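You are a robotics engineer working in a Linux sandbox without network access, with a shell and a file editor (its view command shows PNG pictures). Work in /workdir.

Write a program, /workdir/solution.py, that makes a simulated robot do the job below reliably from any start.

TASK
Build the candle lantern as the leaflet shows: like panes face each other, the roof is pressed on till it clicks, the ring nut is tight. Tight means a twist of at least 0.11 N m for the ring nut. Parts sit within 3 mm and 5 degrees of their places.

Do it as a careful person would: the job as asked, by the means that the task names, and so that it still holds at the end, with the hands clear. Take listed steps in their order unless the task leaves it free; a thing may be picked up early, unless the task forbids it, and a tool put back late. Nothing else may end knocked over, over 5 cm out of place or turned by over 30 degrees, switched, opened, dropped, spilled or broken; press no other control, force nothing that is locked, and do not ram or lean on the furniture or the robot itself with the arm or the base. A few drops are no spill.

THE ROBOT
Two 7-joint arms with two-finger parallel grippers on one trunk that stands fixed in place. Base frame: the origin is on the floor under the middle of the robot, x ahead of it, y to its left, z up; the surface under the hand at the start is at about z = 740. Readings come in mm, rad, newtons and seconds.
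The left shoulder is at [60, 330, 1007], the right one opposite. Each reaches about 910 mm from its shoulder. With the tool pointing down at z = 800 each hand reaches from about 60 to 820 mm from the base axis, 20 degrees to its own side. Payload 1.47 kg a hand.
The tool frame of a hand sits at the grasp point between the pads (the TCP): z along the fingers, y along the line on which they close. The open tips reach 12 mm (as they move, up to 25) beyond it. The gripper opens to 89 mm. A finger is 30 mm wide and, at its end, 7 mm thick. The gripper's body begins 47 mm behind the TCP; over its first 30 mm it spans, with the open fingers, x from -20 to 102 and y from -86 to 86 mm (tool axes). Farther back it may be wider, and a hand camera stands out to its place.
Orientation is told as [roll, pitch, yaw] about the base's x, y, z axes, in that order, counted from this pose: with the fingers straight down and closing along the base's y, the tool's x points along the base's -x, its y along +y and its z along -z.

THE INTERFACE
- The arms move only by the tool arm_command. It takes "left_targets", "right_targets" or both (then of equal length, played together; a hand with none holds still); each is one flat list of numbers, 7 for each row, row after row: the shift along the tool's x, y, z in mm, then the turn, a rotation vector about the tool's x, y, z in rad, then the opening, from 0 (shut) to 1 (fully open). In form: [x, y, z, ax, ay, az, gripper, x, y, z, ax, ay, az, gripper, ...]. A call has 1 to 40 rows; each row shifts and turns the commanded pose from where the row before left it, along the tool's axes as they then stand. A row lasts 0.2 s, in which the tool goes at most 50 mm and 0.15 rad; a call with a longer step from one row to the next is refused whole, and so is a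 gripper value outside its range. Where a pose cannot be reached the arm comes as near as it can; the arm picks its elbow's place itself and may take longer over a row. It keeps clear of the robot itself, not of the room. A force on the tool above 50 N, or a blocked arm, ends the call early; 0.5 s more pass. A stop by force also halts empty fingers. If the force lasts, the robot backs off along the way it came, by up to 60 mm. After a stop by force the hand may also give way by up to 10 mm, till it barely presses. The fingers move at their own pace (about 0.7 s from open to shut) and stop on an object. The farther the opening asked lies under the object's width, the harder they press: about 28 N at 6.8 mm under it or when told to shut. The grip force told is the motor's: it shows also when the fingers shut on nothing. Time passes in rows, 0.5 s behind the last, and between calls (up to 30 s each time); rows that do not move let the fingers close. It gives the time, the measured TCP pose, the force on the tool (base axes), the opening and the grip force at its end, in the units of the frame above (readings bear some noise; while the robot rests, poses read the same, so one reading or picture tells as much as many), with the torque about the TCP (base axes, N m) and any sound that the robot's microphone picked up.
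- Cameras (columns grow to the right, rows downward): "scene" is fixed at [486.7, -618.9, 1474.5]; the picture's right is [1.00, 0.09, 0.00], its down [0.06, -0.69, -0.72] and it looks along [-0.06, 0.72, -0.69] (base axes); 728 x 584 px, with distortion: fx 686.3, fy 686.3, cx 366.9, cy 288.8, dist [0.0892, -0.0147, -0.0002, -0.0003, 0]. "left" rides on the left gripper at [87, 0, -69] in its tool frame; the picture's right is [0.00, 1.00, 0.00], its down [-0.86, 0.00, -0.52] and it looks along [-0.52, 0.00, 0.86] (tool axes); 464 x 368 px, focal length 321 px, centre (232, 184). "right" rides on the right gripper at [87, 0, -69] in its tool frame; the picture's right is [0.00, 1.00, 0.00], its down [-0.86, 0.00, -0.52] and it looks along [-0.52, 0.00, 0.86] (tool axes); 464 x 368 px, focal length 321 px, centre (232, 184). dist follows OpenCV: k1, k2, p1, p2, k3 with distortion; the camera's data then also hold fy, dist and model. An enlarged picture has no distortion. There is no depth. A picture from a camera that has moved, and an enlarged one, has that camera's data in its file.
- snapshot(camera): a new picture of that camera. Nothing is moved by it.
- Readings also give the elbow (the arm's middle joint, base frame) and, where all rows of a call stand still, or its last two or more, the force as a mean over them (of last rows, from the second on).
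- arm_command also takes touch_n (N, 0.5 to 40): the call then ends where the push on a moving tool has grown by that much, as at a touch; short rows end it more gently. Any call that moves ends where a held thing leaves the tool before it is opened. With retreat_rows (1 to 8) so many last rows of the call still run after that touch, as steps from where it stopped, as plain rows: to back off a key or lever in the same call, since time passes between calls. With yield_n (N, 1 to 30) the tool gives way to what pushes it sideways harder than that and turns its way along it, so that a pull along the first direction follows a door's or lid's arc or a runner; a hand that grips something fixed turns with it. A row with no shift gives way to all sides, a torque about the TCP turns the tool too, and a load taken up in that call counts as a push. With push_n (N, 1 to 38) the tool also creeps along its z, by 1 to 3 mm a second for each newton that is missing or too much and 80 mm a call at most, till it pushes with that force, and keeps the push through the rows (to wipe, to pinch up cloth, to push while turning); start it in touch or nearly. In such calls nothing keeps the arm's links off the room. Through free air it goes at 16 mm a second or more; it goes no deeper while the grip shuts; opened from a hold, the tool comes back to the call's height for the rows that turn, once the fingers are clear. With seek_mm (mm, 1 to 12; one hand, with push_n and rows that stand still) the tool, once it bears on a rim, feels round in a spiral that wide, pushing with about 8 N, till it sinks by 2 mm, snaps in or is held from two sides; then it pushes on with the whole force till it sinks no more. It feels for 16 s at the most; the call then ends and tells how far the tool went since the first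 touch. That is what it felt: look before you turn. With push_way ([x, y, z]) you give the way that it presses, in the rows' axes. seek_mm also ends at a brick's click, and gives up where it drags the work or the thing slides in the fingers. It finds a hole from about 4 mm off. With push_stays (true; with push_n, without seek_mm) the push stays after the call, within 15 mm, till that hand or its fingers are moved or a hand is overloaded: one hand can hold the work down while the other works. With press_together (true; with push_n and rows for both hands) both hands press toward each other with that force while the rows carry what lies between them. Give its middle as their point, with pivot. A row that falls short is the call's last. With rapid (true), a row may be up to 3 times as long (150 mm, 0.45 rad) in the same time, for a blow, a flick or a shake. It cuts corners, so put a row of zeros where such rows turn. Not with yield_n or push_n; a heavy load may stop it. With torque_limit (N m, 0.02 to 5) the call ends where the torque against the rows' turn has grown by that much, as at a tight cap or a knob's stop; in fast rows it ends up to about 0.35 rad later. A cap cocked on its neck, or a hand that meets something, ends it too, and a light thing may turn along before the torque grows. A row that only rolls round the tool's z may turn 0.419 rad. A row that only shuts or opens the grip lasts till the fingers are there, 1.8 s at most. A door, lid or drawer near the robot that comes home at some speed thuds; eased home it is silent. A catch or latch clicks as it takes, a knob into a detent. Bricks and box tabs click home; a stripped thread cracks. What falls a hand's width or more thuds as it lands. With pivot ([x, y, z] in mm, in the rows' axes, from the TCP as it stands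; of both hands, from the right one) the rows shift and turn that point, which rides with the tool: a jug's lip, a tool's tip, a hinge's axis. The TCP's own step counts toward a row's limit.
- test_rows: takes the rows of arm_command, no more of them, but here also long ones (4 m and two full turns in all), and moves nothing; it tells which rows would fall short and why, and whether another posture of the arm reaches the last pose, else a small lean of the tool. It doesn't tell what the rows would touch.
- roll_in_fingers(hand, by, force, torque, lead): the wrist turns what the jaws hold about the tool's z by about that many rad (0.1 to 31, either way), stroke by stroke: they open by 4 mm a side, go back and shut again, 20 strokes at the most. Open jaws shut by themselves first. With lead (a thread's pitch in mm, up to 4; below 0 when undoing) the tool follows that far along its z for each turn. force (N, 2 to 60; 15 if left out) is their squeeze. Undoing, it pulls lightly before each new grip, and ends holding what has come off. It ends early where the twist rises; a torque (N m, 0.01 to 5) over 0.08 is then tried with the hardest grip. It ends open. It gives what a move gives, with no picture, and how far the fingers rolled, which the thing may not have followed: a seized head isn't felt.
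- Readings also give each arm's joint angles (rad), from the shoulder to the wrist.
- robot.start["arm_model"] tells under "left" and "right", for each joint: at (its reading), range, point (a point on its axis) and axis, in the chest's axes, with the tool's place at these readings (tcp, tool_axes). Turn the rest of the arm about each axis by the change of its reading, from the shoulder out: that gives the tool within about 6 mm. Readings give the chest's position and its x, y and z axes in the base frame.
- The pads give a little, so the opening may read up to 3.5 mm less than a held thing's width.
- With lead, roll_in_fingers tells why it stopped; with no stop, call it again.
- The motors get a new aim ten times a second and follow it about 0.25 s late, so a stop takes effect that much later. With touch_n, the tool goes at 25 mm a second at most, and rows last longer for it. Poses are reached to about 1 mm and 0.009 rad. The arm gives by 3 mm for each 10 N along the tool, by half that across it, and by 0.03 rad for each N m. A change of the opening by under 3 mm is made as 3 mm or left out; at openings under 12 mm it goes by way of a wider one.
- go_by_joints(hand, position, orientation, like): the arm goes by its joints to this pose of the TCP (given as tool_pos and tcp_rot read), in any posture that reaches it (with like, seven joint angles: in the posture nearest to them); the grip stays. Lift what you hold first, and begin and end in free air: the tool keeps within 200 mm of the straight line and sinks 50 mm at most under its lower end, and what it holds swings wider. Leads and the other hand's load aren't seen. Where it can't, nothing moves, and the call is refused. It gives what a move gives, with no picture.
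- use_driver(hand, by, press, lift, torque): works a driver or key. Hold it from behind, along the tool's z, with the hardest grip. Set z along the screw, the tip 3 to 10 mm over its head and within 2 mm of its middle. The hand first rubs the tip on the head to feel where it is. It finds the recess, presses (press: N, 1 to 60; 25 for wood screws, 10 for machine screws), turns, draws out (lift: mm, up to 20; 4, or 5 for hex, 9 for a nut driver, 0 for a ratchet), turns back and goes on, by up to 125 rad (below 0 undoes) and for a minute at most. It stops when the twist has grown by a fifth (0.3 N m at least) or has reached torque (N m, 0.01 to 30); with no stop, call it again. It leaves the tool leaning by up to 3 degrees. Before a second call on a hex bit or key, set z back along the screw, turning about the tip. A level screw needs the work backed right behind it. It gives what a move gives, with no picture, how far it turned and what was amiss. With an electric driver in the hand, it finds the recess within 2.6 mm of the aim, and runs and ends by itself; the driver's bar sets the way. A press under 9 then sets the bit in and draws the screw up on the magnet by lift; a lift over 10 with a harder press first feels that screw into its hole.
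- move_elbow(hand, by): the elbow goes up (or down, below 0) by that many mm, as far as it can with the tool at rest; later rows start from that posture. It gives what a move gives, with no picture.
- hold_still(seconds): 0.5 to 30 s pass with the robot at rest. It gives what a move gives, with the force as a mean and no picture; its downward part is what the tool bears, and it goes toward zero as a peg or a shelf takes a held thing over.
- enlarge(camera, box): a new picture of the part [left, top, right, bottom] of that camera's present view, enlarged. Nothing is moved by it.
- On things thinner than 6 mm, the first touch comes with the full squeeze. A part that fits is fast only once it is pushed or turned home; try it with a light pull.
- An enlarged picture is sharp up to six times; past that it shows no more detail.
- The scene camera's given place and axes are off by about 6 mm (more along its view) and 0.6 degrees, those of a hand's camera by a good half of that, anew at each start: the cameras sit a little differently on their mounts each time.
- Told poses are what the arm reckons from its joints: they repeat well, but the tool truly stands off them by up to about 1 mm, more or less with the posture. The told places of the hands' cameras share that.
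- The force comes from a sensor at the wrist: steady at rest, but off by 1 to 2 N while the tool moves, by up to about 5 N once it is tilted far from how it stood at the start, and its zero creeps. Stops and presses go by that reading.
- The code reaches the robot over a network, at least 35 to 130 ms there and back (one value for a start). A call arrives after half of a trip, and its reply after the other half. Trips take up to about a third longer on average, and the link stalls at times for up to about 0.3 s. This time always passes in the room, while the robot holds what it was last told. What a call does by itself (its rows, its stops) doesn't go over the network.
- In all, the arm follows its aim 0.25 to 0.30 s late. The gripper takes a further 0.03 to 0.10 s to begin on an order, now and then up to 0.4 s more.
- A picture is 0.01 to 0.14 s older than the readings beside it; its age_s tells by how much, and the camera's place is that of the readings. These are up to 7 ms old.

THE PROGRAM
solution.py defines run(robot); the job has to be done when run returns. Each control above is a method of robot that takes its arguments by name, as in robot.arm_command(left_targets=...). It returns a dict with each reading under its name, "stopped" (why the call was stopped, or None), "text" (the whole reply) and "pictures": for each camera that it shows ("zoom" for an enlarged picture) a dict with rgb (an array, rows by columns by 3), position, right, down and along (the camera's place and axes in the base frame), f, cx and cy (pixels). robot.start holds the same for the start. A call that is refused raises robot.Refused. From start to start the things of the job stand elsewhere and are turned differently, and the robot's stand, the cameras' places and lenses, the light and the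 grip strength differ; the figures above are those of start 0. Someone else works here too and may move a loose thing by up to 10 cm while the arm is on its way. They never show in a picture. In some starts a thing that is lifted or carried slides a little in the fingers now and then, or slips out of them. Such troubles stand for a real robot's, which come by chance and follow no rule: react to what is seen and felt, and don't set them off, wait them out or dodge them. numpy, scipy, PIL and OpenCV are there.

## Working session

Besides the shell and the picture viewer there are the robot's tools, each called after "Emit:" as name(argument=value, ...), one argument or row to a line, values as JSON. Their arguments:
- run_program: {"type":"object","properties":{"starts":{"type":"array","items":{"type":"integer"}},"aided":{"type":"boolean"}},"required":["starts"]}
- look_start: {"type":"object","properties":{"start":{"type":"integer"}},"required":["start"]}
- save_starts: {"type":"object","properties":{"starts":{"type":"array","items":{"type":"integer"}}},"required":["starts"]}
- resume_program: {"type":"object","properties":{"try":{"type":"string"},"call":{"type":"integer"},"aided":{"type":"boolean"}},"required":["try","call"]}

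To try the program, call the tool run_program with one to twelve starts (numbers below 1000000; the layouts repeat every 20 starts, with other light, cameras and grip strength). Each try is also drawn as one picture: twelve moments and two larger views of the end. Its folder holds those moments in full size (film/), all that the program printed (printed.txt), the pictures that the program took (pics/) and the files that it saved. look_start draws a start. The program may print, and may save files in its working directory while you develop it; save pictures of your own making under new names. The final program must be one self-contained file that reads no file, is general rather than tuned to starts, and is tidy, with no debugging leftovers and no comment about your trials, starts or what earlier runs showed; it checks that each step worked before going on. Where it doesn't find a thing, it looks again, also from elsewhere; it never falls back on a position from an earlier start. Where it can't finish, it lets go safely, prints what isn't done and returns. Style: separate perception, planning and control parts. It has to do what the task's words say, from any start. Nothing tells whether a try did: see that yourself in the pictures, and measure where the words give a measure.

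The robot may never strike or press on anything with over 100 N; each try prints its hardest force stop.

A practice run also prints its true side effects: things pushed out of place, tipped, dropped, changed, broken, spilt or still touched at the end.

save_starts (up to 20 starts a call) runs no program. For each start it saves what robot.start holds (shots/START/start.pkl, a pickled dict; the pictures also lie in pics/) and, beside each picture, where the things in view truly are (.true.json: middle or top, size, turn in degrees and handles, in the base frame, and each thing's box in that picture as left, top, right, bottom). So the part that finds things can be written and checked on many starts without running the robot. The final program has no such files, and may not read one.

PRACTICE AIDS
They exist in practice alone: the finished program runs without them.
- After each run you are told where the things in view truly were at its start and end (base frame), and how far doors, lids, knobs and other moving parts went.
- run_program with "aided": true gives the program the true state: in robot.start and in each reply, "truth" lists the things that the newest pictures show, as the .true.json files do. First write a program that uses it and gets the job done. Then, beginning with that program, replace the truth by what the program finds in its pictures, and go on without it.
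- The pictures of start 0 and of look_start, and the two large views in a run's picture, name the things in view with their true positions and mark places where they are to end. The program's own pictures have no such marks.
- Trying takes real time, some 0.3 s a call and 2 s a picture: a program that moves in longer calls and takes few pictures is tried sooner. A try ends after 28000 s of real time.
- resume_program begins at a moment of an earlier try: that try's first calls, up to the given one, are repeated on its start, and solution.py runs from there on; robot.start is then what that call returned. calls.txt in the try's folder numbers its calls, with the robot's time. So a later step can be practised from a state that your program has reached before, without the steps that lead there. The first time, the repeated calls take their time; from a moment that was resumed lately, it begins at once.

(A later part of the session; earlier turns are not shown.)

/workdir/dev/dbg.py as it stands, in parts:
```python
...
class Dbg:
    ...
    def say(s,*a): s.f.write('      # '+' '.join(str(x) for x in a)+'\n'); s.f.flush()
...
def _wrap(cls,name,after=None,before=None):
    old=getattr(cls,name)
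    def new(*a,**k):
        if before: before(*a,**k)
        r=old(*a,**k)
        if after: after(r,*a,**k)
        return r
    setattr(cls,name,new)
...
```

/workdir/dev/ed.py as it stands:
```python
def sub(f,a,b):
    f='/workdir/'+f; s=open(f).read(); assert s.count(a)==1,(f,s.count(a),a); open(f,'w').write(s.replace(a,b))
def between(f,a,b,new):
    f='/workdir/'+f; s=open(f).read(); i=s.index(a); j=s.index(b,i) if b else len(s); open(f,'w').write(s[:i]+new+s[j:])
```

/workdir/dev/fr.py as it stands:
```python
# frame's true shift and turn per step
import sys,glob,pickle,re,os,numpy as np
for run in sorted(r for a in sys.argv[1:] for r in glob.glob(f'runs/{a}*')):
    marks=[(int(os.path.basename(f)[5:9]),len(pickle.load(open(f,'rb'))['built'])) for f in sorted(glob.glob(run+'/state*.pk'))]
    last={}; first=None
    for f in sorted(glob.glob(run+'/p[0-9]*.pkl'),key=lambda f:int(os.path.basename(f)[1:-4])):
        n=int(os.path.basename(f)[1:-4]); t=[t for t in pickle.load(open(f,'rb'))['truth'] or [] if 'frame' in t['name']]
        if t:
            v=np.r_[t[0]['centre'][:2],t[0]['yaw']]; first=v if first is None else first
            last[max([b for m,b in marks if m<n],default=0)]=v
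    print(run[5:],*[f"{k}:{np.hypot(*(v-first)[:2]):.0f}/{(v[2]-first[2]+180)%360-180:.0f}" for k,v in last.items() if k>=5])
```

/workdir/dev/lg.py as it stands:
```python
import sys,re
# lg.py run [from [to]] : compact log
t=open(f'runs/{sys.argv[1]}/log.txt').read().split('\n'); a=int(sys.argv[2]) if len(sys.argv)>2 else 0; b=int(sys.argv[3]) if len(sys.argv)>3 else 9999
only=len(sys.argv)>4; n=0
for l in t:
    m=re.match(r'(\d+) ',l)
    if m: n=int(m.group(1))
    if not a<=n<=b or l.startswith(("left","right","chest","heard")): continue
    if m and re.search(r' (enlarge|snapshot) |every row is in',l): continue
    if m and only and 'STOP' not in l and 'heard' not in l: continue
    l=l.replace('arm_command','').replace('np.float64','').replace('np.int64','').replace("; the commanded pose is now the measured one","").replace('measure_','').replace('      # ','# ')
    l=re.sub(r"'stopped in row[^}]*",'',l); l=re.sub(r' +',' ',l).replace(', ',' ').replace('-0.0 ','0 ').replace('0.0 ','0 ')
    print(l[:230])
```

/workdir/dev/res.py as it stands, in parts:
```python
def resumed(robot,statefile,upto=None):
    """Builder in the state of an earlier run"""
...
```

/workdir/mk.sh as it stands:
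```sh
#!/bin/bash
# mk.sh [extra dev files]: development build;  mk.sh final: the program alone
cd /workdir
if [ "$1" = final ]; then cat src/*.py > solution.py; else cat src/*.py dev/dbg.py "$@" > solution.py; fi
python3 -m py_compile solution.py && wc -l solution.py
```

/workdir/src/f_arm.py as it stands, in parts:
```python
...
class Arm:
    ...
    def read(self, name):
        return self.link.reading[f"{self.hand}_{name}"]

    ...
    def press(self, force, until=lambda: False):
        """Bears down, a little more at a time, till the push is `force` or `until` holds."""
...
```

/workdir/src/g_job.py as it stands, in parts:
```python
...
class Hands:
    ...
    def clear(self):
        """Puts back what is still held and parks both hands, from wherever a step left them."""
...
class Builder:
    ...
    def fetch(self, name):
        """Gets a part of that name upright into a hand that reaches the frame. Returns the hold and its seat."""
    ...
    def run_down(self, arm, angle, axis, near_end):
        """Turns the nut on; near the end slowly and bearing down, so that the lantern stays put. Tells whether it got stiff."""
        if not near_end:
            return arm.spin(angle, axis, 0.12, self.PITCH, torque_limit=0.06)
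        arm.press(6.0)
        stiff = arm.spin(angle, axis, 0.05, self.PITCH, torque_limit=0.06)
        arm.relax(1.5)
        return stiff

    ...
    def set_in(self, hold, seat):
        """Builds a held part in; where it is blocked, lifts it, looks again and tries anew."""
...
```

```bash
cd /workdir && python3 dev/fr.py 034; python3 dev/lg.py 034_start51 196 306 | cut -c1-175 | grep -v "snapshot\|test_rows\|# fit" | tail -95
```

```text
034_start40 5:0/0 6:0/0 7:0/0 8:1/-5
034_start41 5:0/0 6:0/0 7:1/-1 8:1/-2
034_start44 5:0/0 6:0/0 7:0/0 8:2/-3
034_start46 5:1/0 6:1/0 7:3/0 8:2/-21
034_start50 5:1/0 6:1/0 7:3/0 8:4/-8
034_start51 5:0/0 6:0/0 7:1/0 8:4/-39
034_start52 5:0/0 6:0/0 7:0/0 8:0/-1
034_start54 5:1/1 6:1/0 7:2/1 8:3/-13
034_start55 5:0/0 6:0/0 7:0/0 8:1/-14
034_start57 5:0/0 6:0/0 7:0/0 8:2/-10
034_start58 5:1/1 6:2/1 7:3/1 8:3/-7
034_start59 5:1/-1 6:1/-1 7:1/-1 8:1/-3
217 318.6 go_by_joints Rx0 [527.5 -43.5 984.0] [0 -0.002 -0.456] F[-0.1 -0.2 0.3] T[0.03 -0.01 0.0] w6.0/27.0 q[0.5 0.1 0 -2.1]
# HELD nut est d[-0.7 0. -3. ] r[-0. -0.5 -0. ] | true d[-2.5 -0.7 -1. ] tilt 1 yaw 0
220 320.3 Rx4 [476.7 -17.7 969.1] [0 0.012 -0.459] F[-0.2 -0.2 0.7] T[0.06 -0.04 0.0] w6.0/27.0 q[0.5 0.1 0 -2.0]
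221 321.6 Rx3 [477.8 -17.7 969.2] [0 0.01 -0.459] F[-0.2 -0.2 0.5] T[0.03 -0.05 -0.02] w6.0/27.3 q[0.5 0.1 0 -2.0]
222 322.8 Rx3 [477.1 -17.5 969.4] [-0.002 0.01 -0.459] F[-0.4 -0.2 0.3] T[0.04 -0.06 -0.01] w6.0/27.9 q[0.5 0.1 0 -2.0]
223 326.3 {'touch_n': 4.0} Rx20 [476.6 -17.7 957.4] [0 0.01 -0.459] F[-1.4 -0.7 0.5] T[0.06 -0.09 -0.02] w6.0/26.9 q[0.5 0.1 0 -2.0] STOP stopped in row 14 (right hand): touch
# STEP lower nut True excess 9.0 xy [-0.5 -0.3] load [-1. -0.5 0.2 0.02 -0.03 -0.01]
224 327.3 Rx2 [476.6 -17.7 957.4] [0 0.01 -0.459] F[-1.2 -0.5 2.2] T[-0.01 -0.08 -0.02] w6.0/27.3 q[0.5 0.1 0 -2.0]
225 328.4 Rx2 [476.6 -17.7 957.4] [0 0.01 -0.459] F[-1.4 -1.0 4.3] T[0.01 -0.05 -0.02] w6.0/27.8 q[0.5 0.1 0 -2.0]
226 335.0 Rx30 [477.5 -19.0 956.7] [-0.002 0.012 1.825] F[0.7 -2.0 3.6] T[0.01 -0.03 0.01] w6.0/27.4 q[0.8 -0.1 0 2.0]
227 336.1 Rx2 [477.4 -19.0 956.7] [-0.004 0.012 1.825] F[1.8 -1.9 2.4] T[0.06 -0.06 0.01] w6.0/27.5 q[0.8 -0.1 0 2.0]
228 337.1 Rx2 [477.2 -19.0 956.8] [-0.004 0.012 1.825] F[2.4 -0.9 0.1] T[0.08 -0.13 0.0] w6.0/27.5 q[0.8 -0.1 0 2.0]
229 338.2 Rx2 [477.3 -18.9 956.7] [-0.002 0.014 1.825] F[1.7 -1.7 0.0] T[0.07 -0.12 -0.01] w6.0/27.0 q[0.8 -0.1 0 2.0]
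230 339.2 Rx2 [475.9 -17.1 956.8] [0.002 0.014 1.829] F[-0.4 -1.0 -2.1] T[0.08 -0.06 -0.02] w6.0/27.6 q[0.8 -0.1 0 2.0]
231 340.3 Rx2 [476.1 -17.2 956.7] [-0.002 0.012 1.829] F[0.2 -0.1 -3.1] T[0.05 -0.04 0.0] w6.0/27.1 q[0.8 -0.1 0 2.0]
232 342.2 Rx2 [476.2 -17.3 956.6] [-0.002 0.012 1.829] F[0 0.1 0.3] T[0.04 -0.04 -0.01] w6.0/27.4 q[0.8 -0.1 0 2.0]
# STEP catch_thread nut True excess 8.2 xy load [0.4 0.3 0. 0. 0.02 0. ]
233 344.4 Rx2 [476.3 -17.3 957.5] [0 0.012 1.82] F[-0.2 0 0.3] T[0.02 -0.04 -0.02] w46.0/0.1 q[0.8 -0.1 0 2.0]
234 349.9 Rx24 [477.3 -18.7 957.7] [-0.009 0.014 -1.318] F[-0.2 -0.3 0.2] T[0.05 -0.03 -0.01] w46.0/0 q[0.6 0.1 0 -1.2]
235 351.3 Rx2 [477.0 -18.6 957.7] [-0.007 0.012 -1.318] F[-2.0 -1.1 0.1] T[0.07 -0.05 -0.01] w6.0/27.0 q[0.6 0.1 0 -1.2]
236 358.0 {'torque_limit': 0.06} Rx28 [477.6 -17.8 957.3] [-0.002 0.009 1.824] F[2.3 0.9 -0.1] T[0.01 -0.06 0.0] w6.0/28.2 q[0.8 -0.1 0 2.0]
237 359.4 Rx2 [476.3 -16.9 957.2] [-0.002 0.009 1.824] F[0.1 0.1 0.0] T[0 0 -0.02] w46.0/0.1 q[0.8 -0.1 0 2.0]
238 364.9 Rx24 [476.9 -18.2 957.6] [-0.005 0.014 -1.314] F[-0.2 0.1 0.2] T[-0.01 -0.04 -0.01] w46.0/0.1 q[0.5 0.1 0 -1.2]
239 366.3 Rx2 [477.8 -18.0 957.4] [-0.003 0.014 -1.314] F[0.8 0.1 0.2] T[0.04 -0.08 -0.01] w6.0/27.4 q[0.5 0.1 0 -1.2]
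240 373.8 {'torque_limit': 0.06} Rx28 [475.3 -17.5 956.9] [0.005 0.01 1.829] F[-3.1 -2.3 1.2] T[-0.03 -0.06 0.0] w6.0/27.1 q[0.8 -0.1 0 1.9]
241 375.2 Rx2 [476.1 -17.3 957.1] [0.005 0.01 1.829] F[0.1 -0.3 0.3] T[0.05 -0.01 -0.03] w46.0/0.1 q[0.8 -0.1 0 1.9]
242 380.7 Rx24 [477.7 -18.3 956.8] [-0.005 0.012 -1.311] F[-0.3 -0.1 0.4] T[0.01 -0.05 -0.01] w46.0/0 q[0.5 0.1 0 -1.2]
243 382.1 Rx2 [476.4 -18.1 956.5] [-0.005 0.009 -1.31] F[-2.5 -0.7 0.6] T[-0.06 -0.05 -0.02] w6.0/27.0 q[0.5 0.1 0 -1.2]
244 393.2 {'torque_limit': 0.06} Rx28 [476.7 -17.6 956.0] [-0.003 0.009 1.825] F[2.1 -0.6 0.1] T[0 -0.09 0.0] w6.0/27.8 q[0.8 -0.1 0 1.9]
245 394.6 Rx2 [476.7 -17.6 956.5] [0.002 0.01 1.827] F[0 -0.1 0.3] T[0.02 -0.01 -0.02] w46.0/0 q[0.8 -0.1 0 1.9]
246 400.1 Rx24 [477.6 -18.4 956.5] [-0.005 0.014 -1.309] F[0 -0.2 0.1] T[0.04 0 -0.01] w46.0/0 q[0.5 0.1 0 -1.2]
247 401.6 Rx2 [477.6 -18.4 956.5] [-0.005 0.014 -1.309] F[-0.8 -0.6 0.4] T[0.08 -0.07 -0.03] w6.0/27.1 q[0.5 0.1 0 -1.2]
248 409.8 {'torque_limit': 0.06} Rx28 [475.6 -17.4 956.1] [0.005 0.009 1.832] F[-3.6 -0.8 1.7] T[0 0.01 0.01] w6.0/27.6 q[0.8 -0.1 0 1.9]
249 411.3 Rx2 [476.6 -17.4 956.1] [0.005 0.009 1.832] F[-0.1 -0.3 0.5] T[0.06 -0.03 -0.01] w46.0/0.1 q[0.8 -0.1 0 1.9]
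250 416.7 Rx24 [477.1 -18.6 956.0] [-0.009 0.017 -1.309] F[0.1 -0.2 0.3] T[0.04 0.01 -0.01] w46.0/0 q[0.5 0.1 0 -1.2]
251 418.2 Rx2 [475.9 -18.6 955.7] [-0.009 0.016 -1.309] F[-2.4 -0.7 0.4] T[-0.03 -0.04 -0.02] w6.0/27.1 q[0.5 0.1 0 -1.2]
252 428.0 {'torque_limit': 0.06} Rx28 [476.4 -16.8 955.1] [0.002 0.009 1.831] F[-0.8 2.7 0.0] T[0.02 -0.04 -0.01] w6.0/27.6 q[0.8 -0.2 0 1.9]
253 429.5 Rx2 [476.6 -17.6 955.1] [0.002 0.009 1.831] F[-0.3 0 0.3] T[0 -0.05 -0.01] w46.0/0 q[0.8 -0.2 0 1.9]
254 434.9 Rx24 [477.3 -17.9 955.6] [-0.01 0.018 -1.307] F[0 0 0.4] T[0.01 -0.01 -0.01] w46.0/0.2 q[0.5 0.1 0 -1.2]
255 436.4 Rx2 [476.9 -18.0 955.6] [-0.009 0.018 -1.309] F[-1.6 -0.6 0.2] T[0.02 -0.05 -0.01] w6.0/27.3 q[0.5 0.1 0 -1.2]
256 445.4 {'torque_limit': 0.06} Rx28 [475.5 -17.3 955.1] [0.005 0.009 1.832] F[-3.1 0 1.2] T[0.01 -0.05 0.03] w6.0/27.5 q[0.8 -0.1 0 1.9]
257 446.9 Rx2 [476.6 -17.5 954.9] [0.005 0.009 1.832] F[-0.1 0 0.4] T[0.02 -0.02 -0.02] w46.0/0 q[0.8 -0.1 0 1.9]
258 452.3 Rx24 [477.2 -18.1 955.0] [-0.007 0.014 -1.304] F[-0.1 0 0.4] T[0 -0.03 -0.01] w46.0/0.1 q[0.5 0.1 0 -1.2]
259 453.8 Rx2 [476.4 -18.1 954.8] [-0.007 0.012 -1.304] F[-2.4 -0.4 0.4] T[-0.03 -0.02 -0.01] w6.0/26.9 q[0.5 0.1 0 -1.2]
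260 463.6 {'torque_limit': 0.06} Rx28 [476.4 -17.2 954.1] [0.002 0.005 1.838] F[-0.2 2.8 0.5] T[0.05 -0.01 0.0] w6.0/27.7 q[0.8 -0.2 0 1.9]
261 465.1 Rx2 [476.4 -17.2 954.1] [0.002 0.005 1.838] F[0.1 0.3 0.2] T[-0.02 0.02 -0.02] w46.0/0.1 q[0.8 -0.2 0 1.9]
262 470.6 Rx24 [476.9 -17.9 954.3] [-0.009 0.019 -1.302] F[0.2 0.1 0.1] T[0.01 0.03 -0.01] w46.0/0.1 q[0.5 0.1 0 -1.2]
263 472.0 Rx2 [476.7 -18.0 954.1] [-0.009 0.019 -1.304] F[-1.1 -0.4 0.1] T[0.03 -0.07 -0.02] w6.0/27.3 q[0.5 0.1 0 -1.2]
264 482.2 {'torque_limit': 0.06} Rx28 [475.0 -17.4 953.7] [0.005 0.007 1.839] F[-3.3 -0.9 0.8] T[-0.01 -0.04 0.01] w6.0/27.8 q[0.8 -0.2 0 1.9]
265 483.7 Rx2 [476.4 -17.9 953.8] [0.005 0.007 1.838] F[0 0.1 0.1] T[-0.02 -0.01 0.0] w46.0/0.1 q[0.8 -0.2 0 1.9]
266 489.1 Rx24 [477.0 -18.0 954.1] [-0.007 0.014 -1.304] F[-0.2 -0.1 0.2] T[0.03 -0.02 -0.01] w46.0/0.1 q[0.5 0.1 0 -1.2]
267 490.6 Rx2 [476.5 -18.1 953.8] [-0.007 0.012 -1.304] F[-2.4 -0.7 0.3] T[-0.02 -0.03 0.0] w6.0/27.5 q[0.5 0.1 0 -1.2]
268 499.2 {'torque_limit': 0.06} Rx28 [476.5 -17.3 953.4] [0.002 0.007 1.839] F[0.5 3.1 0.1] T[0 -0.06 0.01] w6.0/27.1 q[0.8 -0.2 0 1.9]
269 500.7 Rx2 [476.5 -17.3 953.4] [0.002 0.007 1.839] F[0.2 -0.1 0.3] T[0.01 0.02 -0.02] w46.0/0 q[0.8 -0.2 0 1.9]
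270 506.2 Rx24 [477.5 -18.1 953.6] [-0.011 0.017 -1.304] F[-0.2 0.5 0.3] T[-0.06 -0.04 0.0] w46.0/0 q[0.5 0.1 0 -1.2]
271 507.6 Rx2 [477.4 -18.1 953.6] [-0.009 0.016 -1.304] F[-0.8 -0.1 0.1] T[0 -0.09 -0.01] w6.0/27.3 q[0.5 0.1 0 -1.2]
272 508.9 Rx3 [477.4 -18.1 953.6] [-0.007 0.017 -1.304] F[-2.5 -1.5 4.8] T[-0.05 -0.04 -0.01] w6.0/27.6 q[0.5 0.1 0 -1.2]
273 509.9 Rx2 [477.4 -18.1 953.6] [-0.007 0.016 -1.304] F[-3.1 -2.2 6.6] T[-0.03 -0.02 -0.01] w6.0/27.4 q[0.5 0.1 0 -1.2]
274 521.4 {'torque_limit': 0.06} Rx40 [479.4 -20.8 953.2] [-0.005 0.014 2.985] F[1.5 -4.6 5.5] T[-0.21 -0.17 0.01] w6.0/27.3 q[0.6 0 0 0.8]
275 530.8 {'torque_limit': 0.06} Rx24 [476.1 -17.9 952.9] [-0.002 0.006 1.843] F[-2.1 -1.2 5.9] T[-0.07 0.11 0.01] w6.0/27.2 q[0.8 -0.2 0 1.9]
276 531.9 Rx2 [476.1 -17.9 953.0] [-0.002 0.006 1.841] F[-0.6 -0.6 2.1] T[0.01 0.01 0.0] w6.0/27.5 q[0.8 -0.2 0 1.9]
277 532.9 Rx2 [476.1 -17.9 953.0] [-0.002 0.006 1.841] F[0.1 0.3 0.5] T[0.01 -0.05 0.0] w6.0/27.9 q[0.8 -0.2 0 1.9]
278 534.4 Rx2 [476.0 -18.0 952.7] [-0.002 0.006 1.841] F[0.2 0 0.1] T[0.01 0.02 -0.02] w46.0/0 q[0.8 -0.2 0 1.9]
279 539.8 Rx24 [476.8 -17.7 952.7] [-0.007 0.007 -1.299] F[0.3 0.2 0.0] T[-0.02 0.03 -0.01] w46.0/0.1 q[0.5 0.1 0 -1.2]
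280 541.3 Rx2 [476.3 -17.8 952.6] [-0.005 0.007 -1.299] F[-1.7 -0.6 0.4] T[0 -0.04 -0.01] w6.0/27.3 q[0.5 0.1 0 -1.2]
281 542.5 Rx3 [476.6 -17.5 952.7] [-0.007 0.006 -1.299] F[-4.5 -2.5 5.3] T[-0.08 0.05 -0.01] w6.0/27.4 q[0.5 0.1 0 -1.2]
282 543.6 Rx2 [476.5 -17.7 952.6] [-0.003 0.007 -1.298] F[-3.8 -2.8 6.5] T[-0.04 0.09 0.0] w6.0/27.7 q[0.5 0.1 0 -1.2]
283 553.0 {'torque_limit': 0.06} Rx40 [476.9 -15.3 952.5] [-0.009 0.009 3.025] F[-0.9 4.3 4.2] T[-0.08 -0.08 0.02] w6.0/27.4 q[0.7 0 0 0.8]
284 557.3 {'torque_limit': 0.06} Rx25 [478.9 -18.2 952.2] [-0.005 0.007 2.185] F[-0.6 -0.2 0.4] T[-0.01 0.09 -0.11] w6.0/27.4 q[0.7 -0.1 0 1.6] STOP stopped in row 19 (right h
285 558.6 Rx3 [479.0 -18.2 952.2] [-0.005 0.005 2.185] F[-1.6 -1.5 5.0] T[-0.06 0.18 -0.05] w6.0/27.1 q[0.7 -0.1 0 1.6]
286 559.8 Rx3 [479.0 -18.2 952.2] [-0.007 0.007 2.185] F[-3.8 -2.8 9.7] T[-0.12 0.18 -0.05] w6.0/27.6 q[0.7 -0.1 0 1.6]
287 561.1 Rx3 [479.0 -18.2 952.2] [-0.009 0.007 2.185] F[-5.6 -4.5 14.4] T[-0.13 0.22 -0.04] w6.0/27.2 q[0.7 -0.1 0 1.6]
288 562.3 Rx3 [479.1 -18.1 952.2] [-0.009 0.007 2.185] F[-6.6 -5.2 17.5] T[-0.18 0.28 -0.04] w6.0/27.9 q[0.7 -0.1 0 1.6]
289 563.4 Rx2 [479.1 -18.1 952.2] [-0.009 0.007 2.185] F[-7.6 -5.5 19.2] T[-0.26 0.23 -0.04] w6.0/27.0 q[0.7 -0.1 0 1.6]
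290 564.6 Rx3 [479.5 -17.0 952.2] [-0.009 0.007 2.16] F[-5.6 -2.8 18.1] T[-0.31 0.22 0.04] w6.0/27.2 q[0.7 -0.1 0 1.6]
291 565.9 Rx3 [479.5 -17.0 952.2] [-0.012 0.007 2.134] F[-4.8 -2.7 17.9] T[-0.23 0.21 0.12] w6.0/27.2 q[0.7 -0.1 0 1.6]
292 567.1 Rx3 [479.6 -16.9 952.2] [-0.012 0.007 2.103] F[-4.9 -2.8 17.9] T[-0.23 0.18 0.18] w6.0/27.8 q[0.7 -0.1 0 1.7]
293 568.4 Rx3 [479.8 -16.8 952.2] [-0.011 0.008 2.072] F[-5.5 -3.1 17.8] T[-0.21 0.15 0.19] w6.0/27.4 q[0.7 -0.1 0 1.7]
294 569.6 Rx3 [479.8 -16.7 952.2] [-0.012 0.009 2.042] F[-4.9 -3.1 17.8] T[-0.22 0.2 0.25] w6.0/26.7 q[0.7 -0.1 0 1.7]
295 570.9 Rx3 [479.9 -16.2 952.1] [-0.009 0.009 2.018] F[-5.3 -2.7 17.8] T[-0.2 0.15 0.23] w6.0/26.8 q[0.7 -0.1 0 1.8]
296 572.1 Rx3 [479.6 -17.3 952.1] [-0.01 0.009 2.012] F[2.8 3.1 4.4] T[-0.08 -0.01 0.09] w6.0/27.5 q[0.7 -0.1 0 1.8]
297 573.2 Rx2 [480 -16.9 951.9] [-0.005 0.008 2.011] F[2.4 1.7 2.2] T[-0.05 0 0.08] w6.0/27.8 q[0.7 -0.1 0 1.8]
298 574.2 Rx2 [480 -16.9 951.9] [-0.005 0.008 2.011] F[2.7 1.4 1.4] T[-0.02 -0.01 0.09] w6.0/27.1 q[0.7 -0.1 0 1.8]
299 575.3 Rx2 [480.1 -16.9 951.9] [-0.003 0.01 2.011] F[0.7 0.5 0.6] T[-0.08 -0.05 0.06] w6.0/27.5 q[0.7 -0.1 0 1.8]
# STEP tighten 0.24
# HELD nut est d[-0.5 0. -6.3] r[-0. -0.1 -0. ] | true d[ 3.8 0.1 -0. ] tilt 0 yaw -0
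# PRINT The ring nut is tightened to 0.24 N m.
301 576.7 Rx2 [480.1 -17.1 951.7] [-0.002 0.01 2.002] F[0.3 0.1 0.1] T[-0.01 0.05 -0.01] w20.8/0 q[0.7 -0.1 0 1.8]
302 577.7 Lx2 [340.3 459.9 1020.2] [-0.003 0.251 0.7] F[0.1 -0.2 -0.3] T[0.02 0.06 -0.02] w37.7/0 q[-0.1 -0.3 0 -2.8]
303 578.8 Rx2 [480.1 -17.0 951.7] [-0.003 0.01 2.002] F[0.1 0.1 0.2] T[-0.01 0.01 -0.01] w20.8/0 q[0.7 -0.1 0 1.8]
304 580 Rx2 [480.1 -17.1 951.7] [-0.003 0.01 2.002] F[-0.1 0.1 0.1] T[0 -0.01 -0.01] w35.9/0 q[0.7 -0.1 0 1.8]
305 581.5 Rx4 [479.6 -17.4 1001.5] [-0.002 0.01 2.002] F[0.2 -0.2 0.1] T[0.03 0.02 -0.02] w35.9/0.1 q[0.7 -0.1 0 1.8]
306 587.5 go_by_joints Rx0 [340 -459.8 1020.0] [-0.002 0.249 -0.698] F[0.1 0.1 0.0] T[-0.01 -0.01 -0.02] w35.9/0.1 q[-0.1 -0.3 0 -2.8]
# PRINT The lantern is built.
```

```bash
cd /workdir && cat dev/res.py; cat dev/dbg.py | cut -c1-220; ls runs/034_start51/state*
```

```text
def resumed(robot,statefile,upto=None):
    """Builder in the state of an earlier run"""
    st=_pk.load(open(statefile,'rb'))
    robot.start['pictures']={h:dict(a['lens']) for h,a in zip(HANDS,st['arms'])}
    robot.start.setdefault('arm_model',{h:{'point':[[60,330*s,0]]} for h,s in zip(HANDS,(1,-1))})
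    robot.start.setdefault('chest position',[0,0,1007])
    b=Builder(robot); B=b.bench
    if st['frame'] is not None: B.frame=Thing(KINDS['frame'],st['frame'])
    if st['rack'] is not None: B.rack=Thing(KINDS['rack'],st['rack'])
    if st['leaflet']: B.leaflet=(Solid(st['leaflet'][0]),st['leaflet'][1])
    B.loose=[Thing(KINDS[n],p) for n,p in st['loose']]; B.built=[(KINDS[n],p) for n,p in st['built']]; B.table=st['table']
    for a,s in zip(b.hands.arms,st['arms']):
        a.eye.mount,a.eye.tint=s['mount'],s['tint']; a.opening=a.width
        a.heading=a.bearing(a.aim)+a.side*a.wrist_turn(a.aim)
    return b
import pickle as _pk, time as _time, sys as _sys
class Dbg:
    """development only: logs every call"""
    def __init__(s,r):
        s.r=r; s.start=r.start; s.Refused=r.Refused; s.f=open('log.txt','w'); s.n=0; s.last=r.start; s.arms=[]; s.truth=None
        _pk.dump({k:v for k,v in r.start.items() if k!='pictures'},open('start.pkl','wb'))
        global LOG; LOG=s
    def say(s,*a): s.f.write('      # '+' '.join(str(x) for x in a)+'\n'); s.f.flush()
    def __getattr__(s,name):
        if name.startswith('_') or name in('k',): raise AttributeError(name)
        def f(**k):
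            try: r=getattr(s.r,name)(**k)
            except s.Refused as e: s.say('REFUSED',name,str(e)[:200]); raise
            s.n+=1
            hs=[h for h in('left','right') if h+'_targets' in k or k.get('hand')==h]
            opt={a:b for a,b in k.items() if not a.endswith('_targets') and name!='go_by_joints'}
            if 'left_tool_pos' in r: s.last=r
            known=('stopped','text','t','truth','pictures','chest position','chest axes')
            extra={a:b for a,b in r.items() if a not in known and not a.startswith(('left_','right_','stopped in')) and 'allow' not in a and 'cx and cy' not in a and a!='taken'}
            line=f"{s.n} {r.get('t','')} {name} {opt if opt else ''}"
            for h in hs:
                line+=f" {h[0].upper()}x{len(k.get(h+'_targets',[]))//7}"
                if h+'_tool_pos' in r: line+=f" {r[h+'_tool_pos']} {r[h+'_tcp_rot']} F{r[h+'_contact_force']} T{r[h+'_ft_torque']} w{r[h+'_grip_width']}/{r[h+'_finger_force']} q{[round(v,1) for v in r[h+'_joint angles'][
            for h,sg in(('left',1),('right',-1)):
                if h in hs and h+'_elbow' in r and sg*r[h+'_elbow'][1]>480: line+=f' ELBOW {r[h+"_elbow"][1]}'
            if r.get('stopped'): line+=f" STOP {r['stopped'].replace('the force on the tool changed by as much as was asked','touch').split('; the commanded')[0]}"
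            if extra: line+=f" {extra}"
            s.f.write(line+'\n'); s.f.flush()
            if name in('snapshot','enlarge'):
                s.truth=r.get('truth')
                _pk.dump(dict(reading={a:b for a,b in s.last.items() if a not in('pictures','text','truth','arm_model')},truth=r.get('truth'),args=k,pic={a:b for a,b in list(r['pictures'].values())[0].items() if a!='rgb'
            return r
        return f
np.set_printoptions(precision=2,suppress=True,linewidth=200)
_run=run; _fit=fit_outlines
def _overlay(p,so,at0,at,hid):
    im=(255*(np.clip(p.rgb,0,255)/255)**.7).astype(np.uint8).copy()
    im[hid>0]=(im[hid>0]*.75+np.array([0,0,50])).astype(np.uint8)
    for a,c in ((at0,(255,0,255)),(at,(0,255,255))):
        for q in outline(p,so,a,hid)[1]: cv2.circle(im,(int(q[0]*16),int(q[1]*16)),8 if a is at0 else 12,c,-1,cv2.LINE_AA,4)
    return im
def fit_outlines(sightings,at,colour,spread,reach,about=None,tolerance=0.35):
    f=_fit(sightings,at,colour,spread,reach,about,tolerance)
    if sightings[0][0].tint is not None:
        fr=_sys._getframe(1); who=fr.f_code.co_name
        if who=='fit': who='measure_in_hand' if 'down' in fr.f_locals else 'measure_thing'
        ab=pose(at[:3,3]) if about is None else about; d=inverse(ab)@f.pose@inverse(at)@ab
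        LOG.say(f'fit {who} {colour} q{f.quality:.2f} n{f.count} d{d[:3,3]} r{np.degrees(turn_vector(d))} at{f.pose[:3,3]} yaw{np.degrees(yaw_of(f.pose)):.1f}')
        im=np.hstack([_overlay(p,so,at,f.pose,h) for p,so,h in sightings[:4]])
        cv2.putText(im,f'{LOG.n} {who[8:]} q{f.quality:.2f}',(4,16),0,.55,(255,255,0),1,cv2.LINE_AA); LOG.k=LOG.__dict__.get('k',0)+1
        cv2.imwrite(f'fit_{LOG.n:04d}_{LOG.k:03d}.jpg',im[:,:,::-1],[1,85])
    return f
def _wrap(cls,name,after=None,before=None):
    old=getattr(cls,name)
    def new(*a,**k):
        if before: before(*a,**k)
        r=old(*a,**k)
        if after: after(r,*a,**k)
        return r
    setattr(cls,name,new)
def _true(kind,near):
    key={'orange pane':'orange','green pane':'green'}.get(kind.name,kind.name)
    T=[t for t in LOG.truth or [] if key in t['name']]
    return min(T,key=lambda t:np.linalg.norm(t['centre']-near)) if T else None
def _measured(r,h):
    nom=h.__dict__.setdefault('first',h._before); tool=h.arm.measured(); mid=h.kind.solid.middle
    s=f'HELD {h.kind.name} est d{(carry(h.in_hand,mid)-carry(nom,mid)).round(1)} r{np.degrees(turn_vector(h.in_hand[:3,:3]@nom[:3,:3].T)).round(1)}'
    t=_true(h.kind,carry(h.pose,mid))
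    if t: s+=f" | true d{(carry(inverse(tool),t['centre'])-carry(nom,mid)).round(1)} tilt {t['tilt']} yaw {np.degrees(wrap(np.radians(t['yaw'])-yaw_of(tool@nom),np.pi/2)):.0f}"
    LOG.say(s)
_wrap(Hold,'measure',_measured,lambda h:setattr(h,'_before',h.in_hand.copy()))
def _state(b):
    return dict(n=LOG.n,frame=b.bench.frame and b.bench.frame.pose,rack=b.bench.rack and b.bench.rack.pose,leaflet=b.bench.leaflet and (b.bench.leaflet[0].pieces,b.bench.leaflet[1]),loose=[(t.kind.name,t.pose) for t in b
        built=[(k.name,s) for k,s in b.bench.built],table=b.bench.table,arms=[dict(aim=a.aim,heading=a.heading,opening=a.opening,mount=a.eye.mount,tint=a.eye.tint,lens={k:v for k,v in a.eye.lens.items() if k!='rgb'}) for
def _fetching(b,name):
    LOG.say('=====',name,'cpu',round(_time.process_time())); _pk.dump(_state(b),open(f'state{LOG.n:04d}.pk','wb'))
_wrap(Builder,'fetch',None,_fetching)
def _chosen(r,b,things):
    if r is None: return LOG.say('PLAN none')
    a=r.picker; g=r.thing.pose@r.grasp.on_part; p=b.bench.frame.pose@r.seat@inverse(pose_in_hand(r.thing.kind))
    LOG.say(f'PLAN {r.thing.kind.name} {a.hand}>{r.builder.hand} wound {a.wrist_turn(g):.1f}/{r.builder.wrist_turn(p):.1f} room {r.room:.0f}/{room_for(p,GRASPS[r.thing.kind.solid].opening,b.bench.surroundings(r.thing)):.
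_wrap(Builder,'choose',_chosen)
for _n in('lower','settle','click_home','catch_thread'):
    _wrap(Builder,_n,(lambda n:lambda r,b,h,*a:LOG.say(f'STEP {n} {h.kind.name} {r} excess {b.excess(h):.1f} xy {(inverse(b.bench.frame.pose@a[0])@h.pose)[:2,3].round(1) if n=="lower" else ""} load {h.arm.load()}'))(_n))
_wrap(Builder,'tighten',lambda r,b,*a:LOG.say('STEP tighten',round(r,2)))
_wrap(Arm,'seek',lambda r,a,f:LOG.say('STEP seek'))
_wrap(Hands,'survey',lambda r,h:LOG.say('SURVEY',h.bench.frame and h.bench.frame.middle.round(0),bool(h.bench.rack),bool(h.bench.leaflet),[(t.kind.name+'!'*t.in_lantern+'_'*int(t.lying),*t.middle.round(0).astype(int).tol
_print=print
def print(*a,**k): _print(f'[{LOG.n}]',*a,**k); LOG.say('PRINT',*a)
def run(robot):
    import traceback
    try: _run(Dbg(robot))
    except Exception:
        t=traceback.format_exc(); open('error.txt','w').write(t); t=t.strip().split('\n'); m=[l.strip()[-40:] for l in t if l.startswith('  File')][-3:]; print(m,t[-1][-150:])
        for h in HANDS+('scene',): LOG.snapshot(camera=h)
runs/034_start51/state0025.pk
runs/034_start51/state0046.pk
runs/034_start51/state0068.pk
runs/034_start51/state0087.pk
runs/034_start51/state0106.pk
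runs/034_start51/state0126.pk
runs/034_start51/state0145.pk
runs/034_start51/state0174.pk
runs/034_start51/state0195.pk
```

```bash
cd /workdir && cat > dev/e32.py <<'EOF'
# the frame's true pose after each stroke; resumed before the nut
exec(open('/workdir/dev/res.py').read())
def _where(tag):
    T=LOG.snapshot(camera='scene').get('truth') or []
    f=[t for t in T if 'frame' in t['name']]; n=[t for t in T if 'nut' in t['name']]
    LOG.say('AT',tag,f and (np.round(f[0]['centre'][:2],1),round(f[0]['yaw'],1)),n and np.round(n[0]['centre'],1))
for _n in('run_down','catch_thread','tighten'): _wrap(Builder,_n,(lambda n:lambda *a:_where(n+' after'))(_n),(lambda n:lambda *a:_where(n+' before'))(_n))
def _run(robot):
    b=resumed(robot,STATE); b.set_in(*b.fetch('nut')); b.hands.clear()
EOF
echo "STATE='/workdir/runs/034_start51/state0195.pk'" > dev/st.py; ./mk.sh dev/e32.py dev/st.py; sed -n 194,198p runs/034_start51/calls.txt | cut -c1-120; python3 dev/lg.py 034_start51 195 222 | cut -c1-175 | grep -v "snapshot\|test_rows"
```

```text
1899 solution.py
194 275.4 s arm_command
195 276.6 s arm_command
196 277.9 s arm_command
197 280.8 s go_by_joints
198 280.9 s test_rows
195 276.6 Rx2 [477.5 -18.5 920.3] [0 0.003 -1.503] F[-0.7 -0.2 0.3] T[0.06 -0.11 0.0] w70.7/0 q[0.7 -0.1 0 -1.0]
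# ===== nut cpu 6
196 277.9 Rx2 [477.7 -18.5 945.8] [0 0.003 -1.503] F[0 -0.1 0.4] T[0.03 -0.01 -0.02] w70.7/0.2 q[0.7 -0.1 0 -1.0]
197 280.8 go_by_joints Rx0 [339.8 -460.2 1019.9] [0 0.248 -0.7] F[-0.4 -0.3 0.3] T[0.05 -0.08 -0.03] w70.7/0 q[-0.1 -0.3 0 -2.8]
# PLAN nut left>right wound 3.8/1.1 room 60/60
201 286.3 go_by_joints Lx0 [232.3 -202.8 963.7] [0 0.003 2.501] F[-0.3 0 -0.6] T[0.01 -0.05 0.0] w17.9/0.1 q[1.2 0.1 0 0.6]
202 287.9 Lx5 [232.8 -201.8 846.6] [0 0.003 2.501] F[-0.4 0.2 -0.2] T[-0.02 -0.05 -0.01] w54.9/0.2 q[1.2 0 0 0.6]
# fit thing brass q0.98 n245 d[-0.44 0.3 -1.88] r[0. 0. 3.14] at[ 234.74 -204.94 751.72] yaw56.6
# fit thing brass q0.98 n246 d[-0.17 0.36 -1.93] r[0. 0. 3.14] at[ 234.72 -204.92 751.67] yaw56.6
204 289.1 Lx2 [231.5 -203.1 814.8] [-0.004 0 2.559] F[-0.2 0.1 0.0] T[0 -0.02 -0.01] w38.0/0 q[1.2 0 0 0.7]
205 292.0 {'touch_n': 5.0} Lx11 [231.4 -203.4 765.1] [-0.004 0 2.559] F[-0.2 -0.1 -0.1] T[0.03 -0.04 0.01] w38.0/0 q[1.2 0 0 0.7]
206 293.8 Lx2 [231.3 -203.5 765.2] [-0.002 0 2.559] F[-0.2 -0.1 -0.1] T[0.02 -0.04 0.01] w21.6/27.8 q[1.2 0 0 0.7]
207 296.6 Lx9 [231.2 -202.9 979.3] [-0.002 0 2.559] F[-0.1 0.4 -0.9] T[-0.05 -0.02 0.01] w21.6/27.4 q[1.2 0.1 0 0.7]
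208 300.2 go_by_joints Lx0 [400.3 0 990.1] [0.005 0.909 1.576] F[-0.5 0.4 -0.7] T[-0.05 -0.04 0.06] w21.6/27.8 q[1.2 -0.6 1.1 -1.8]
# fit in_hand brass q0.98 n188 d[ 0.07 -0.22 -0.81] r[ 0. 0.36 -0. ] at[400.51 -12.28 985.39] yaw-0.2
# HELD nut est d[ 0.2 -0.2 -1. ] r[ 0. 0.4 -0. ] | true d[ 1.6 0.3 -1.5] tilt 52 yaw 0
210 304.2 go_by_joints Rx0 [400.6 -103.2 1054.9] [-0.918 -0.002 3.14] F[-0.7 -0.4 0.5] T[-0.01 -0.12 -0.14] w70.7/0.1 q[0.7 -0.4 0.8 -0.2]
211 305.7 Rx2 [400.6 -103.4 1054.8] [-0.918 -0.004 3.138] F[-0.8 -0.6 0.4] T[0.01 -0.12 -0.13] w29.9/0.1 q[0.7 -0.4 0.8 -0.1]
212 309.1 {'touch_n': 4.0} Rx14 [400.2 -47.2 1012.3] [-0.918 -0.005 3.14] F[-0.6 -0.2 0.2] T[0 -0.12 -0.11] w29.9/0 q[0.8 -0.4 1.0 -0.2]
213 310.6 Rx2 [400.4 -47.7 1012.7] [-0.923 -0.004 3.142] F[-1.7 1.4 2.3] T[0.21 -0.18 -0.1] w6.0/27.8 q[0.8 -0.4 1.0 -0.3]
214 311.8 Lx2 [399.7 0.4 990.5] [0.004 0.92 1.572] F[-0.5 0 -0.1] T[0 -0.02 0.05] w37.7/0 q[1.2 -0.6 1.1 -1.8]
215 313.1 Lx3 [400.4 47.9 1026.2] [0.003 0.92 1.574] F[-0.4 -0.1 -0.8] T[-0.07 -0.04 0.06] w37.7/0 q[1.0 -0.6 0.9 -1.7]
216 315.2 go_by_joints Lx0 [340.1 460.5 1020.3] [-0.006 0.251 0.701] F[-0.2 0.5 -0.2] T[-0.06 -0.01 0.03] w37.7/0.1 q[-0.1 -0.3 0 -2.8]
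217 318.6 go_by_joints Rx0 [527.5 -43.5 984.0] [0 -0.002 -0.456] F[-0.1 -0.2 0.3] T[0.03 -0.01 0.0] w6.0/27.0 q[0.5 0.1 0 -2.1]
# fit in_hand brass q1.00 n31 d[-0.53 0.02 -3. ] r[-0. -0.51 -0. ] at[527.91 -43.76 943.18] yaw-26.1
# HELD nut est d[-0.7 0. -3. ] r[-0. -0.5 -0. ] | true d[-2.5 -0.7 -1. ] tilt 1 yaw 0
# fit stud copper q1.00 n219 d[-0.67 0.18 1.59] r[-0. -0. 0.] at[477.46 -18.52 897.15] yaw-86.2
# fit stud brass q0.84 n31 d[-0.26 0.86 -0. ] r[-0. -0. -0.] at[477.2 -17.67 741.15] yaw3.8
220 320.3 Rx4 [476.7 -17.7 969.1] [0 0.012 -0.459] F[-0.2 -0.2 0.7] T[0.06 -0.04 0.0] w6.0/27.0 q[0.5 0.1 0 -2.0]
221 321.6 Rx3 [477.8 -17.7 969.2] [0 0.01 -0.459] F[-0.2 -0.2 0.5] T[0.03 -0.05 -0.02] w6.0/27.3 q[0.5 0.1 0 -2.0]
222 322.8 Rx3 [477.1 -17.5 969.4] [-0.002 0.01 -0.459] F[-0.4 -0.2 0.3] T[0.04 -0.06 -0.01] w6.0/27.9 q[0.5 0.1 0 -2.0]
```

Emit:
resume_program(
  try="034_start51",
  call=195,
  aided=true,
)

```text
start 51: the program ran to its end; ended at 579 s after 138 calls; force stops 0; side effects: none; picture: runs/035_start51/film.png
truly, at the start (base frame, mm): lantern frame middle [479.0, -18.0, 794.0], turned 4.0 degrees; votive cup middle [338.0, 53.0, 754.0], turned -171.0 degrees; votive candle middle [381.0, 283.0, 767.0], turned -122.0 degrees; orange glass pane middle [424.0, 238.0, 792.0], turned 0.0 degrees; green glass pane middle [424.0, 134.0, 792.0], turned 0.0 degrees; orange glass pane middle [424.0, 186.0, 792.0], turned 0.0 degrees; green glass pane middle [424.0, 82.0, 792.0], turned 0.0 degrees; copper cowl middle [359.0, -173.0, 746.0], turned -139.0 degrees; lantern roof middle [405.0, -414.0, 778.0], turned -113.0 degrees
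truly, at the end (base frame, mm): lantern frame middle [478.0, -18.0, 794.0], turned 0.0 degrees; votive cup middle [478.0, -18.0, 760.0], turned 158.0 degrees; votive candle middle [478.0, -18.0, 776.0], turned 129.0 degrees; orange glass pane middle [478.0, -64.0, 798.0], turned 0.0 degrees; green glass pane middle [432.0, -18.0, 798.0], turned 90.0 degrees; orange glass pane middle [478.0, 27.0, 798.0], turned 0.0 degrees; green glass pane middle [524.0, -19.0, 798.0], turned 90.0 degrees; copper cowl middle [479.0, -18.0, 902.0], turned 176.0 degrees; lantern roof middle [478.0, -18.0, 878.0], turned 0.0 degrees; ring nut middle [478.0, -18.0, 930.0], turned 151.0 degrees
[132] The ring nut is tightened to 0.25 N m.
```

```bash
cd /workdir && grep "# AT\|HELD\|STEP" runs/035_start51/log.txt | cut -c1-130; python3 dev/mont.py 2>/dev/null | head -3; head -12 dev/mont.py; ls runs/034_start51/fit_021[89]*
```

```text
      # HELD nut est d[-0.   0.  -0.9] r[-0.  0.  0.] | true d[ 1.4  0.1 -1.6] tilt 53 yaw -0
      # HELD nut est d[-0.6  0.  -3.4] r[-0.  -0.4 -0. ] | true d[-1.4 -0.8 -0.7] tilt 0 yaw 0
      # STEP lower nut True excess 9.0 xy [-0.4 -0.8] load [-1.9  -1.8   1.    0.    0.04  0.02]
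      # AT catch_thread before (array([478., -19.]), 4.0) [478. -19. 936.]
      # STEP catch_thread nut True excess 8.3 xy  load [-0.8  -0.7   1.8   0.    0.03  0.03]
      # AT catch_thread after (array([476., -18.]), 2.0) [476. -18. 935.]
      # AT run_down before (array([476., -18.]), 2.0) [477. -18. 936.]
      # AT run_down after (array([476., -19.]), 2.0) [476. -19. 935.]
      # AT run_down before (array([476., -19.]), 2.0) [477. -19. 935.]
      # AT run_down after (array([476., -19.]), 2.0) [476. -19. 934.]
      # AT run_down before (array([476., -19.]), 2.0) [477. -19. 935.]
      # AT run_down after (array([476., -19.]), 2.0) [476. -19. 934.]
      # AT run_down before (array([477., -19.]), 2.0) [477. -19. 934.]
      # AT run_down after (array([476., -19.]), 2.0) [476. -19. 933.]
      # AT run_down before (array([476., -19.]), 2.0) [477. -19. 934.]
      # AT run_down after (array([476., -19.]), 2.0) [476. -19. 933.]
      # AT run_down before (array([477., -19.]), 2.0) [477. -19. 933.]
      # AT run_down after (array([476., -20.]), 2.0) [476. -19. 932.]
      # AT run_down before (array([477., -20.]), 2.0) [477. -20. 933.]
      # AT run_down after (array([475., -19.]), 1.0) [475. -19. 932.]
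      # AT run_down before (array([476., -19.]), 1.0) [477. -19. 932.]
      # AT run_down after (array([476., -19.]), 1.0) [476. -19. 932.]
      # AT run_down before (array([476., -19.]), 1.0) [477. -19. 932.]
      # AT run_down after (array([476., -19.]), 1.0) [476. -19. 931.]
      # AT run_down before (array([476., -19.]), 1.0) [477. -19. 931.]
      # AT run_down after (array([477., -19.]), 1.0) [477. -19. 930.]
      # AT run_down before (array([477., -19.]), 1.0) [477. -19. 930.]
      # AT run_down after (array([477., -18.]), 1.0) [477. -18. 930.]
      # AT tighten before (array([477., -18.]), 1.0) [477. -18. 930.]
      # STEP tighten 0.25
      # AT tighten after (array([478., -18.]), 0.0) [478. -18. 930.]
      # HELD nut est d[-0.8  0.  -4.2] r[-0.  -0.6 -0. ] | true d[-1.1  0.2 -2.3] tilt 0 yaw -0
import sys
from PIL import Image, ImageDraw
out=sys.argv[1]; cols=int(sys.argv[2]); sc=float(sys.argv[3]); fs=sys.argv[4:]
ims=[Image.open(f).convert('RGB') for f in fs]
ims=[i.resize((int(i.width*sc),int(i.height*sc)),Image.LANCZOS) for i in ims]
w=max(i.width for i in ims); h=max(i.height for i in ims)
W=Image.new('RGB',(w*cols,h*((len(ims)+cols-1)//cols)))
for k,i in enumerate(ims):
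    ImageDraw.Draw(i).text((2,2),'/'.join(fs[k].split('/')[-2:]),fill=(0,255,255))
    W.paste(i,(w*(k%cols),h*(k//cols)))
W.save(out)
runs/034_start51/fit_0218_036.jpg
runs/034_start51/fit_0219_037.jpg
runs/034_start51/fit_0219_038.jpg
```

```bash
cd /workdir && echo "def run(robot): pass" > solution.py
```

```text
(no output)
```

Emit:
resume_program(
  try="034_start51",
  call=271,
  aided=true,
)

```text
start 51: the program ran to its end; ended at 499 s after 0 calls; force stops 0; side effects: lantern nut is still touched; picture: runs/036_start51/film.png
truly, at the start (base frame, mm): lantern frame middle [479.0, -18.0, 794.0], turned 4.0 degrees; votive cup middle [338.0, 53.0, 754.0], turned -171.0 degrees; votive candle middle [381.0, 283.0, 767.0], turned -122.0 degrees; orange glass pane middle [424.0, 238.0, 792.0], turned 0.0 degrees; green glass pane middle [424.0, 134.0, 792.0], turned 0.0 degrees; orange glass pane middle [424.0, 186.0, 792.0], turned 0.0 degrees; green glass pane middle [424.0, 82.0, 792.0], turned 0.0 degrees; copper cowl middle [359.0, -173.0, 746.0], turned -139.0 degrees; lantern roof middle [405.0, -414.0, 778.0], turned -113.0 degrees
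truly, at the end (base frame, mm): lantern frame middle [477.0, -18.0, 794.0], turned 4.0 degrees; orange glass pane middle [474.0, 27.0, 799.0], turned 4.0 degrees; copper cowl middle [476.0, -18.0, 902.0], turned -180.0 degrees; lantern roof middle [477.0, -18.0, 878.0], turned 4.0 degrees; ring nut middle [477.0, -18.0, 931.0], turned 105.0 degrees; leaflet middle [708.0, 61.0, 873.0], turned -107.0 degrees
```

```bash
cd /workdir && sed -i 's/        arm.press(6.0)\n        stiff/XX/' src/g_job.py && python3 - <<'EOF'
exec(open('/workdir/dev/ed.py').read())
sub('src/g_job.py','''        arm.press(6.0)
        stiff''','''        arm.press(11.0)
        stiff''')
EOF
./mk.sh; for s in 52 59 46 54 55; do echo == $s; grep -n "PRINT Look" runs/034_start$s/log.txt | cut -c1-100; done; python3 dev/lg.py 034_start52 150 235 | cut -c1-200 | grep "^ *#\|STOP" | cut -c1-250
```

```text
1889 solution.py
== 52
231:      # PRINT Looking again, as the roof is not seen where it was.
255:      # PRINT Looking again, as no hand can bring the roof to the frame.
== 59
259:      # PRINT Looking again, as the fingers closed to 47.2 mm, not on the cowl.
== 46
217:      # PRINT Looking again, as the fingers closed to 34.7 mm, not on the roof.
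== 54
336:      # PRINT Looking again, as the part slipped out of the fingers.
== 55
42:      # PRINT Looking again, as the part slipped out of the fingers.
# fit thing green q0.99 n91 d[ 0.27 0.46 -0.1 ] r[ 0. -0. -0.12] at[573.49 232.81 745.9 ] yaw-0.1
# fit thing green q0.99 n91 d[ 0.29 0.84 -0.13] r[ 0. -0. -0.11] at[573.51 232.8 745.87] yaw-0.1
# HELD green pane est d[0. 0. 0.] r[0. 0. 0.] | true d[-1.2 -0.4 -2. ] tilt 0 yaw 0
# fit lantern dark q0.76 n357 d[-0.14 -0.47 -0.6 ] r[0. 0. 0.13] at[624.59 151.69 739.43] yaw-4.0
163 241.4 {'touch_n': 5.0} Lx20 [629.4 197.8 831.2] [0 -0.002 -0.07] F[-0.2 0.3 0.6] T[-0.03 -0.02 0.0] w2.9/25.0 q[0.1 0.2 -0.1 -2.9] STOP stopped in row 14 (left hand): touch
# STEP lower green pane True excess -0.7 xy [1.3 0.3] load [-0.5 -0.2 1.1 0.04 -0.07 0. ]
# STEP settle green pane True excess -0.7 xy load [-0.5 -0.2 1.1 0.04 -0.07 0. ]
# ===== roof cpu 8
# PLAN none
# PRINT Looking again as the roof is not seen where it was.
# fit lantern_in_place dark q0.82 n93 d[ 0.01 -0.07 -0.12] r[-0. -0. -0.92] at[624.59 151.63 739.31] yaw-4.9
# SURVEY [625. 152. 793.] True True [('roof' 684 -27 768) ('cowl' 402 -65 746) ('nut_' 491 -82 748)]
# ===== roof cpu 10
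# PLAN none
# PLAN none
# PRINT Looking again as no hand can bring the roof to the frame.
# fit lantern_in_place dark q0.83 n93 d[-0.02 0.32 0.07] r[-0. -0. -0.81] at[624.57 152.01 739.49] yaw-4.8
# SURVEY [625. 152. 793.] True True [('roof' 683 -28 768) ('cowl' 402 -64 746) ('nut_' 490 -82 748)]
# ===== roof cpu 12
# PLAN none
# fit thing dark q1.00 n293 d[ 0.64 0.06 -0.11] r[0. 0. 1.22] at[685.48 -28.23 739.89] yaw21.2
# fit thing dark q1.00 n293 d[ 2.02 -0.67 -0.11] r[0. 0. 1.22] at[685.48 -28.23 739.89] yaw21.2
216 322.9 {'touch_n': 4.0} Rx19 [400.3 100.3 799.1] [0 0 1.131] F[0.2 0.3 0.1] T[0.06 0.03 -0.01] w43.9/23.4 q[0.1 0.9 -0.7 -2.9] STOP stopped in row 10 (right hand): touch
# fit lantern_in_place dark q0.82 n91 d[-0.13 -0.17 -0.06] r[-0. 0. -0.67] at[624.45 151.53 739.37] yaw-4.7
# SURVEY [625. 152. 793.] True True [('roof' 399 101 768) ('cowl' 402 -65 746) ('nut_' 490 -83 748)]
```

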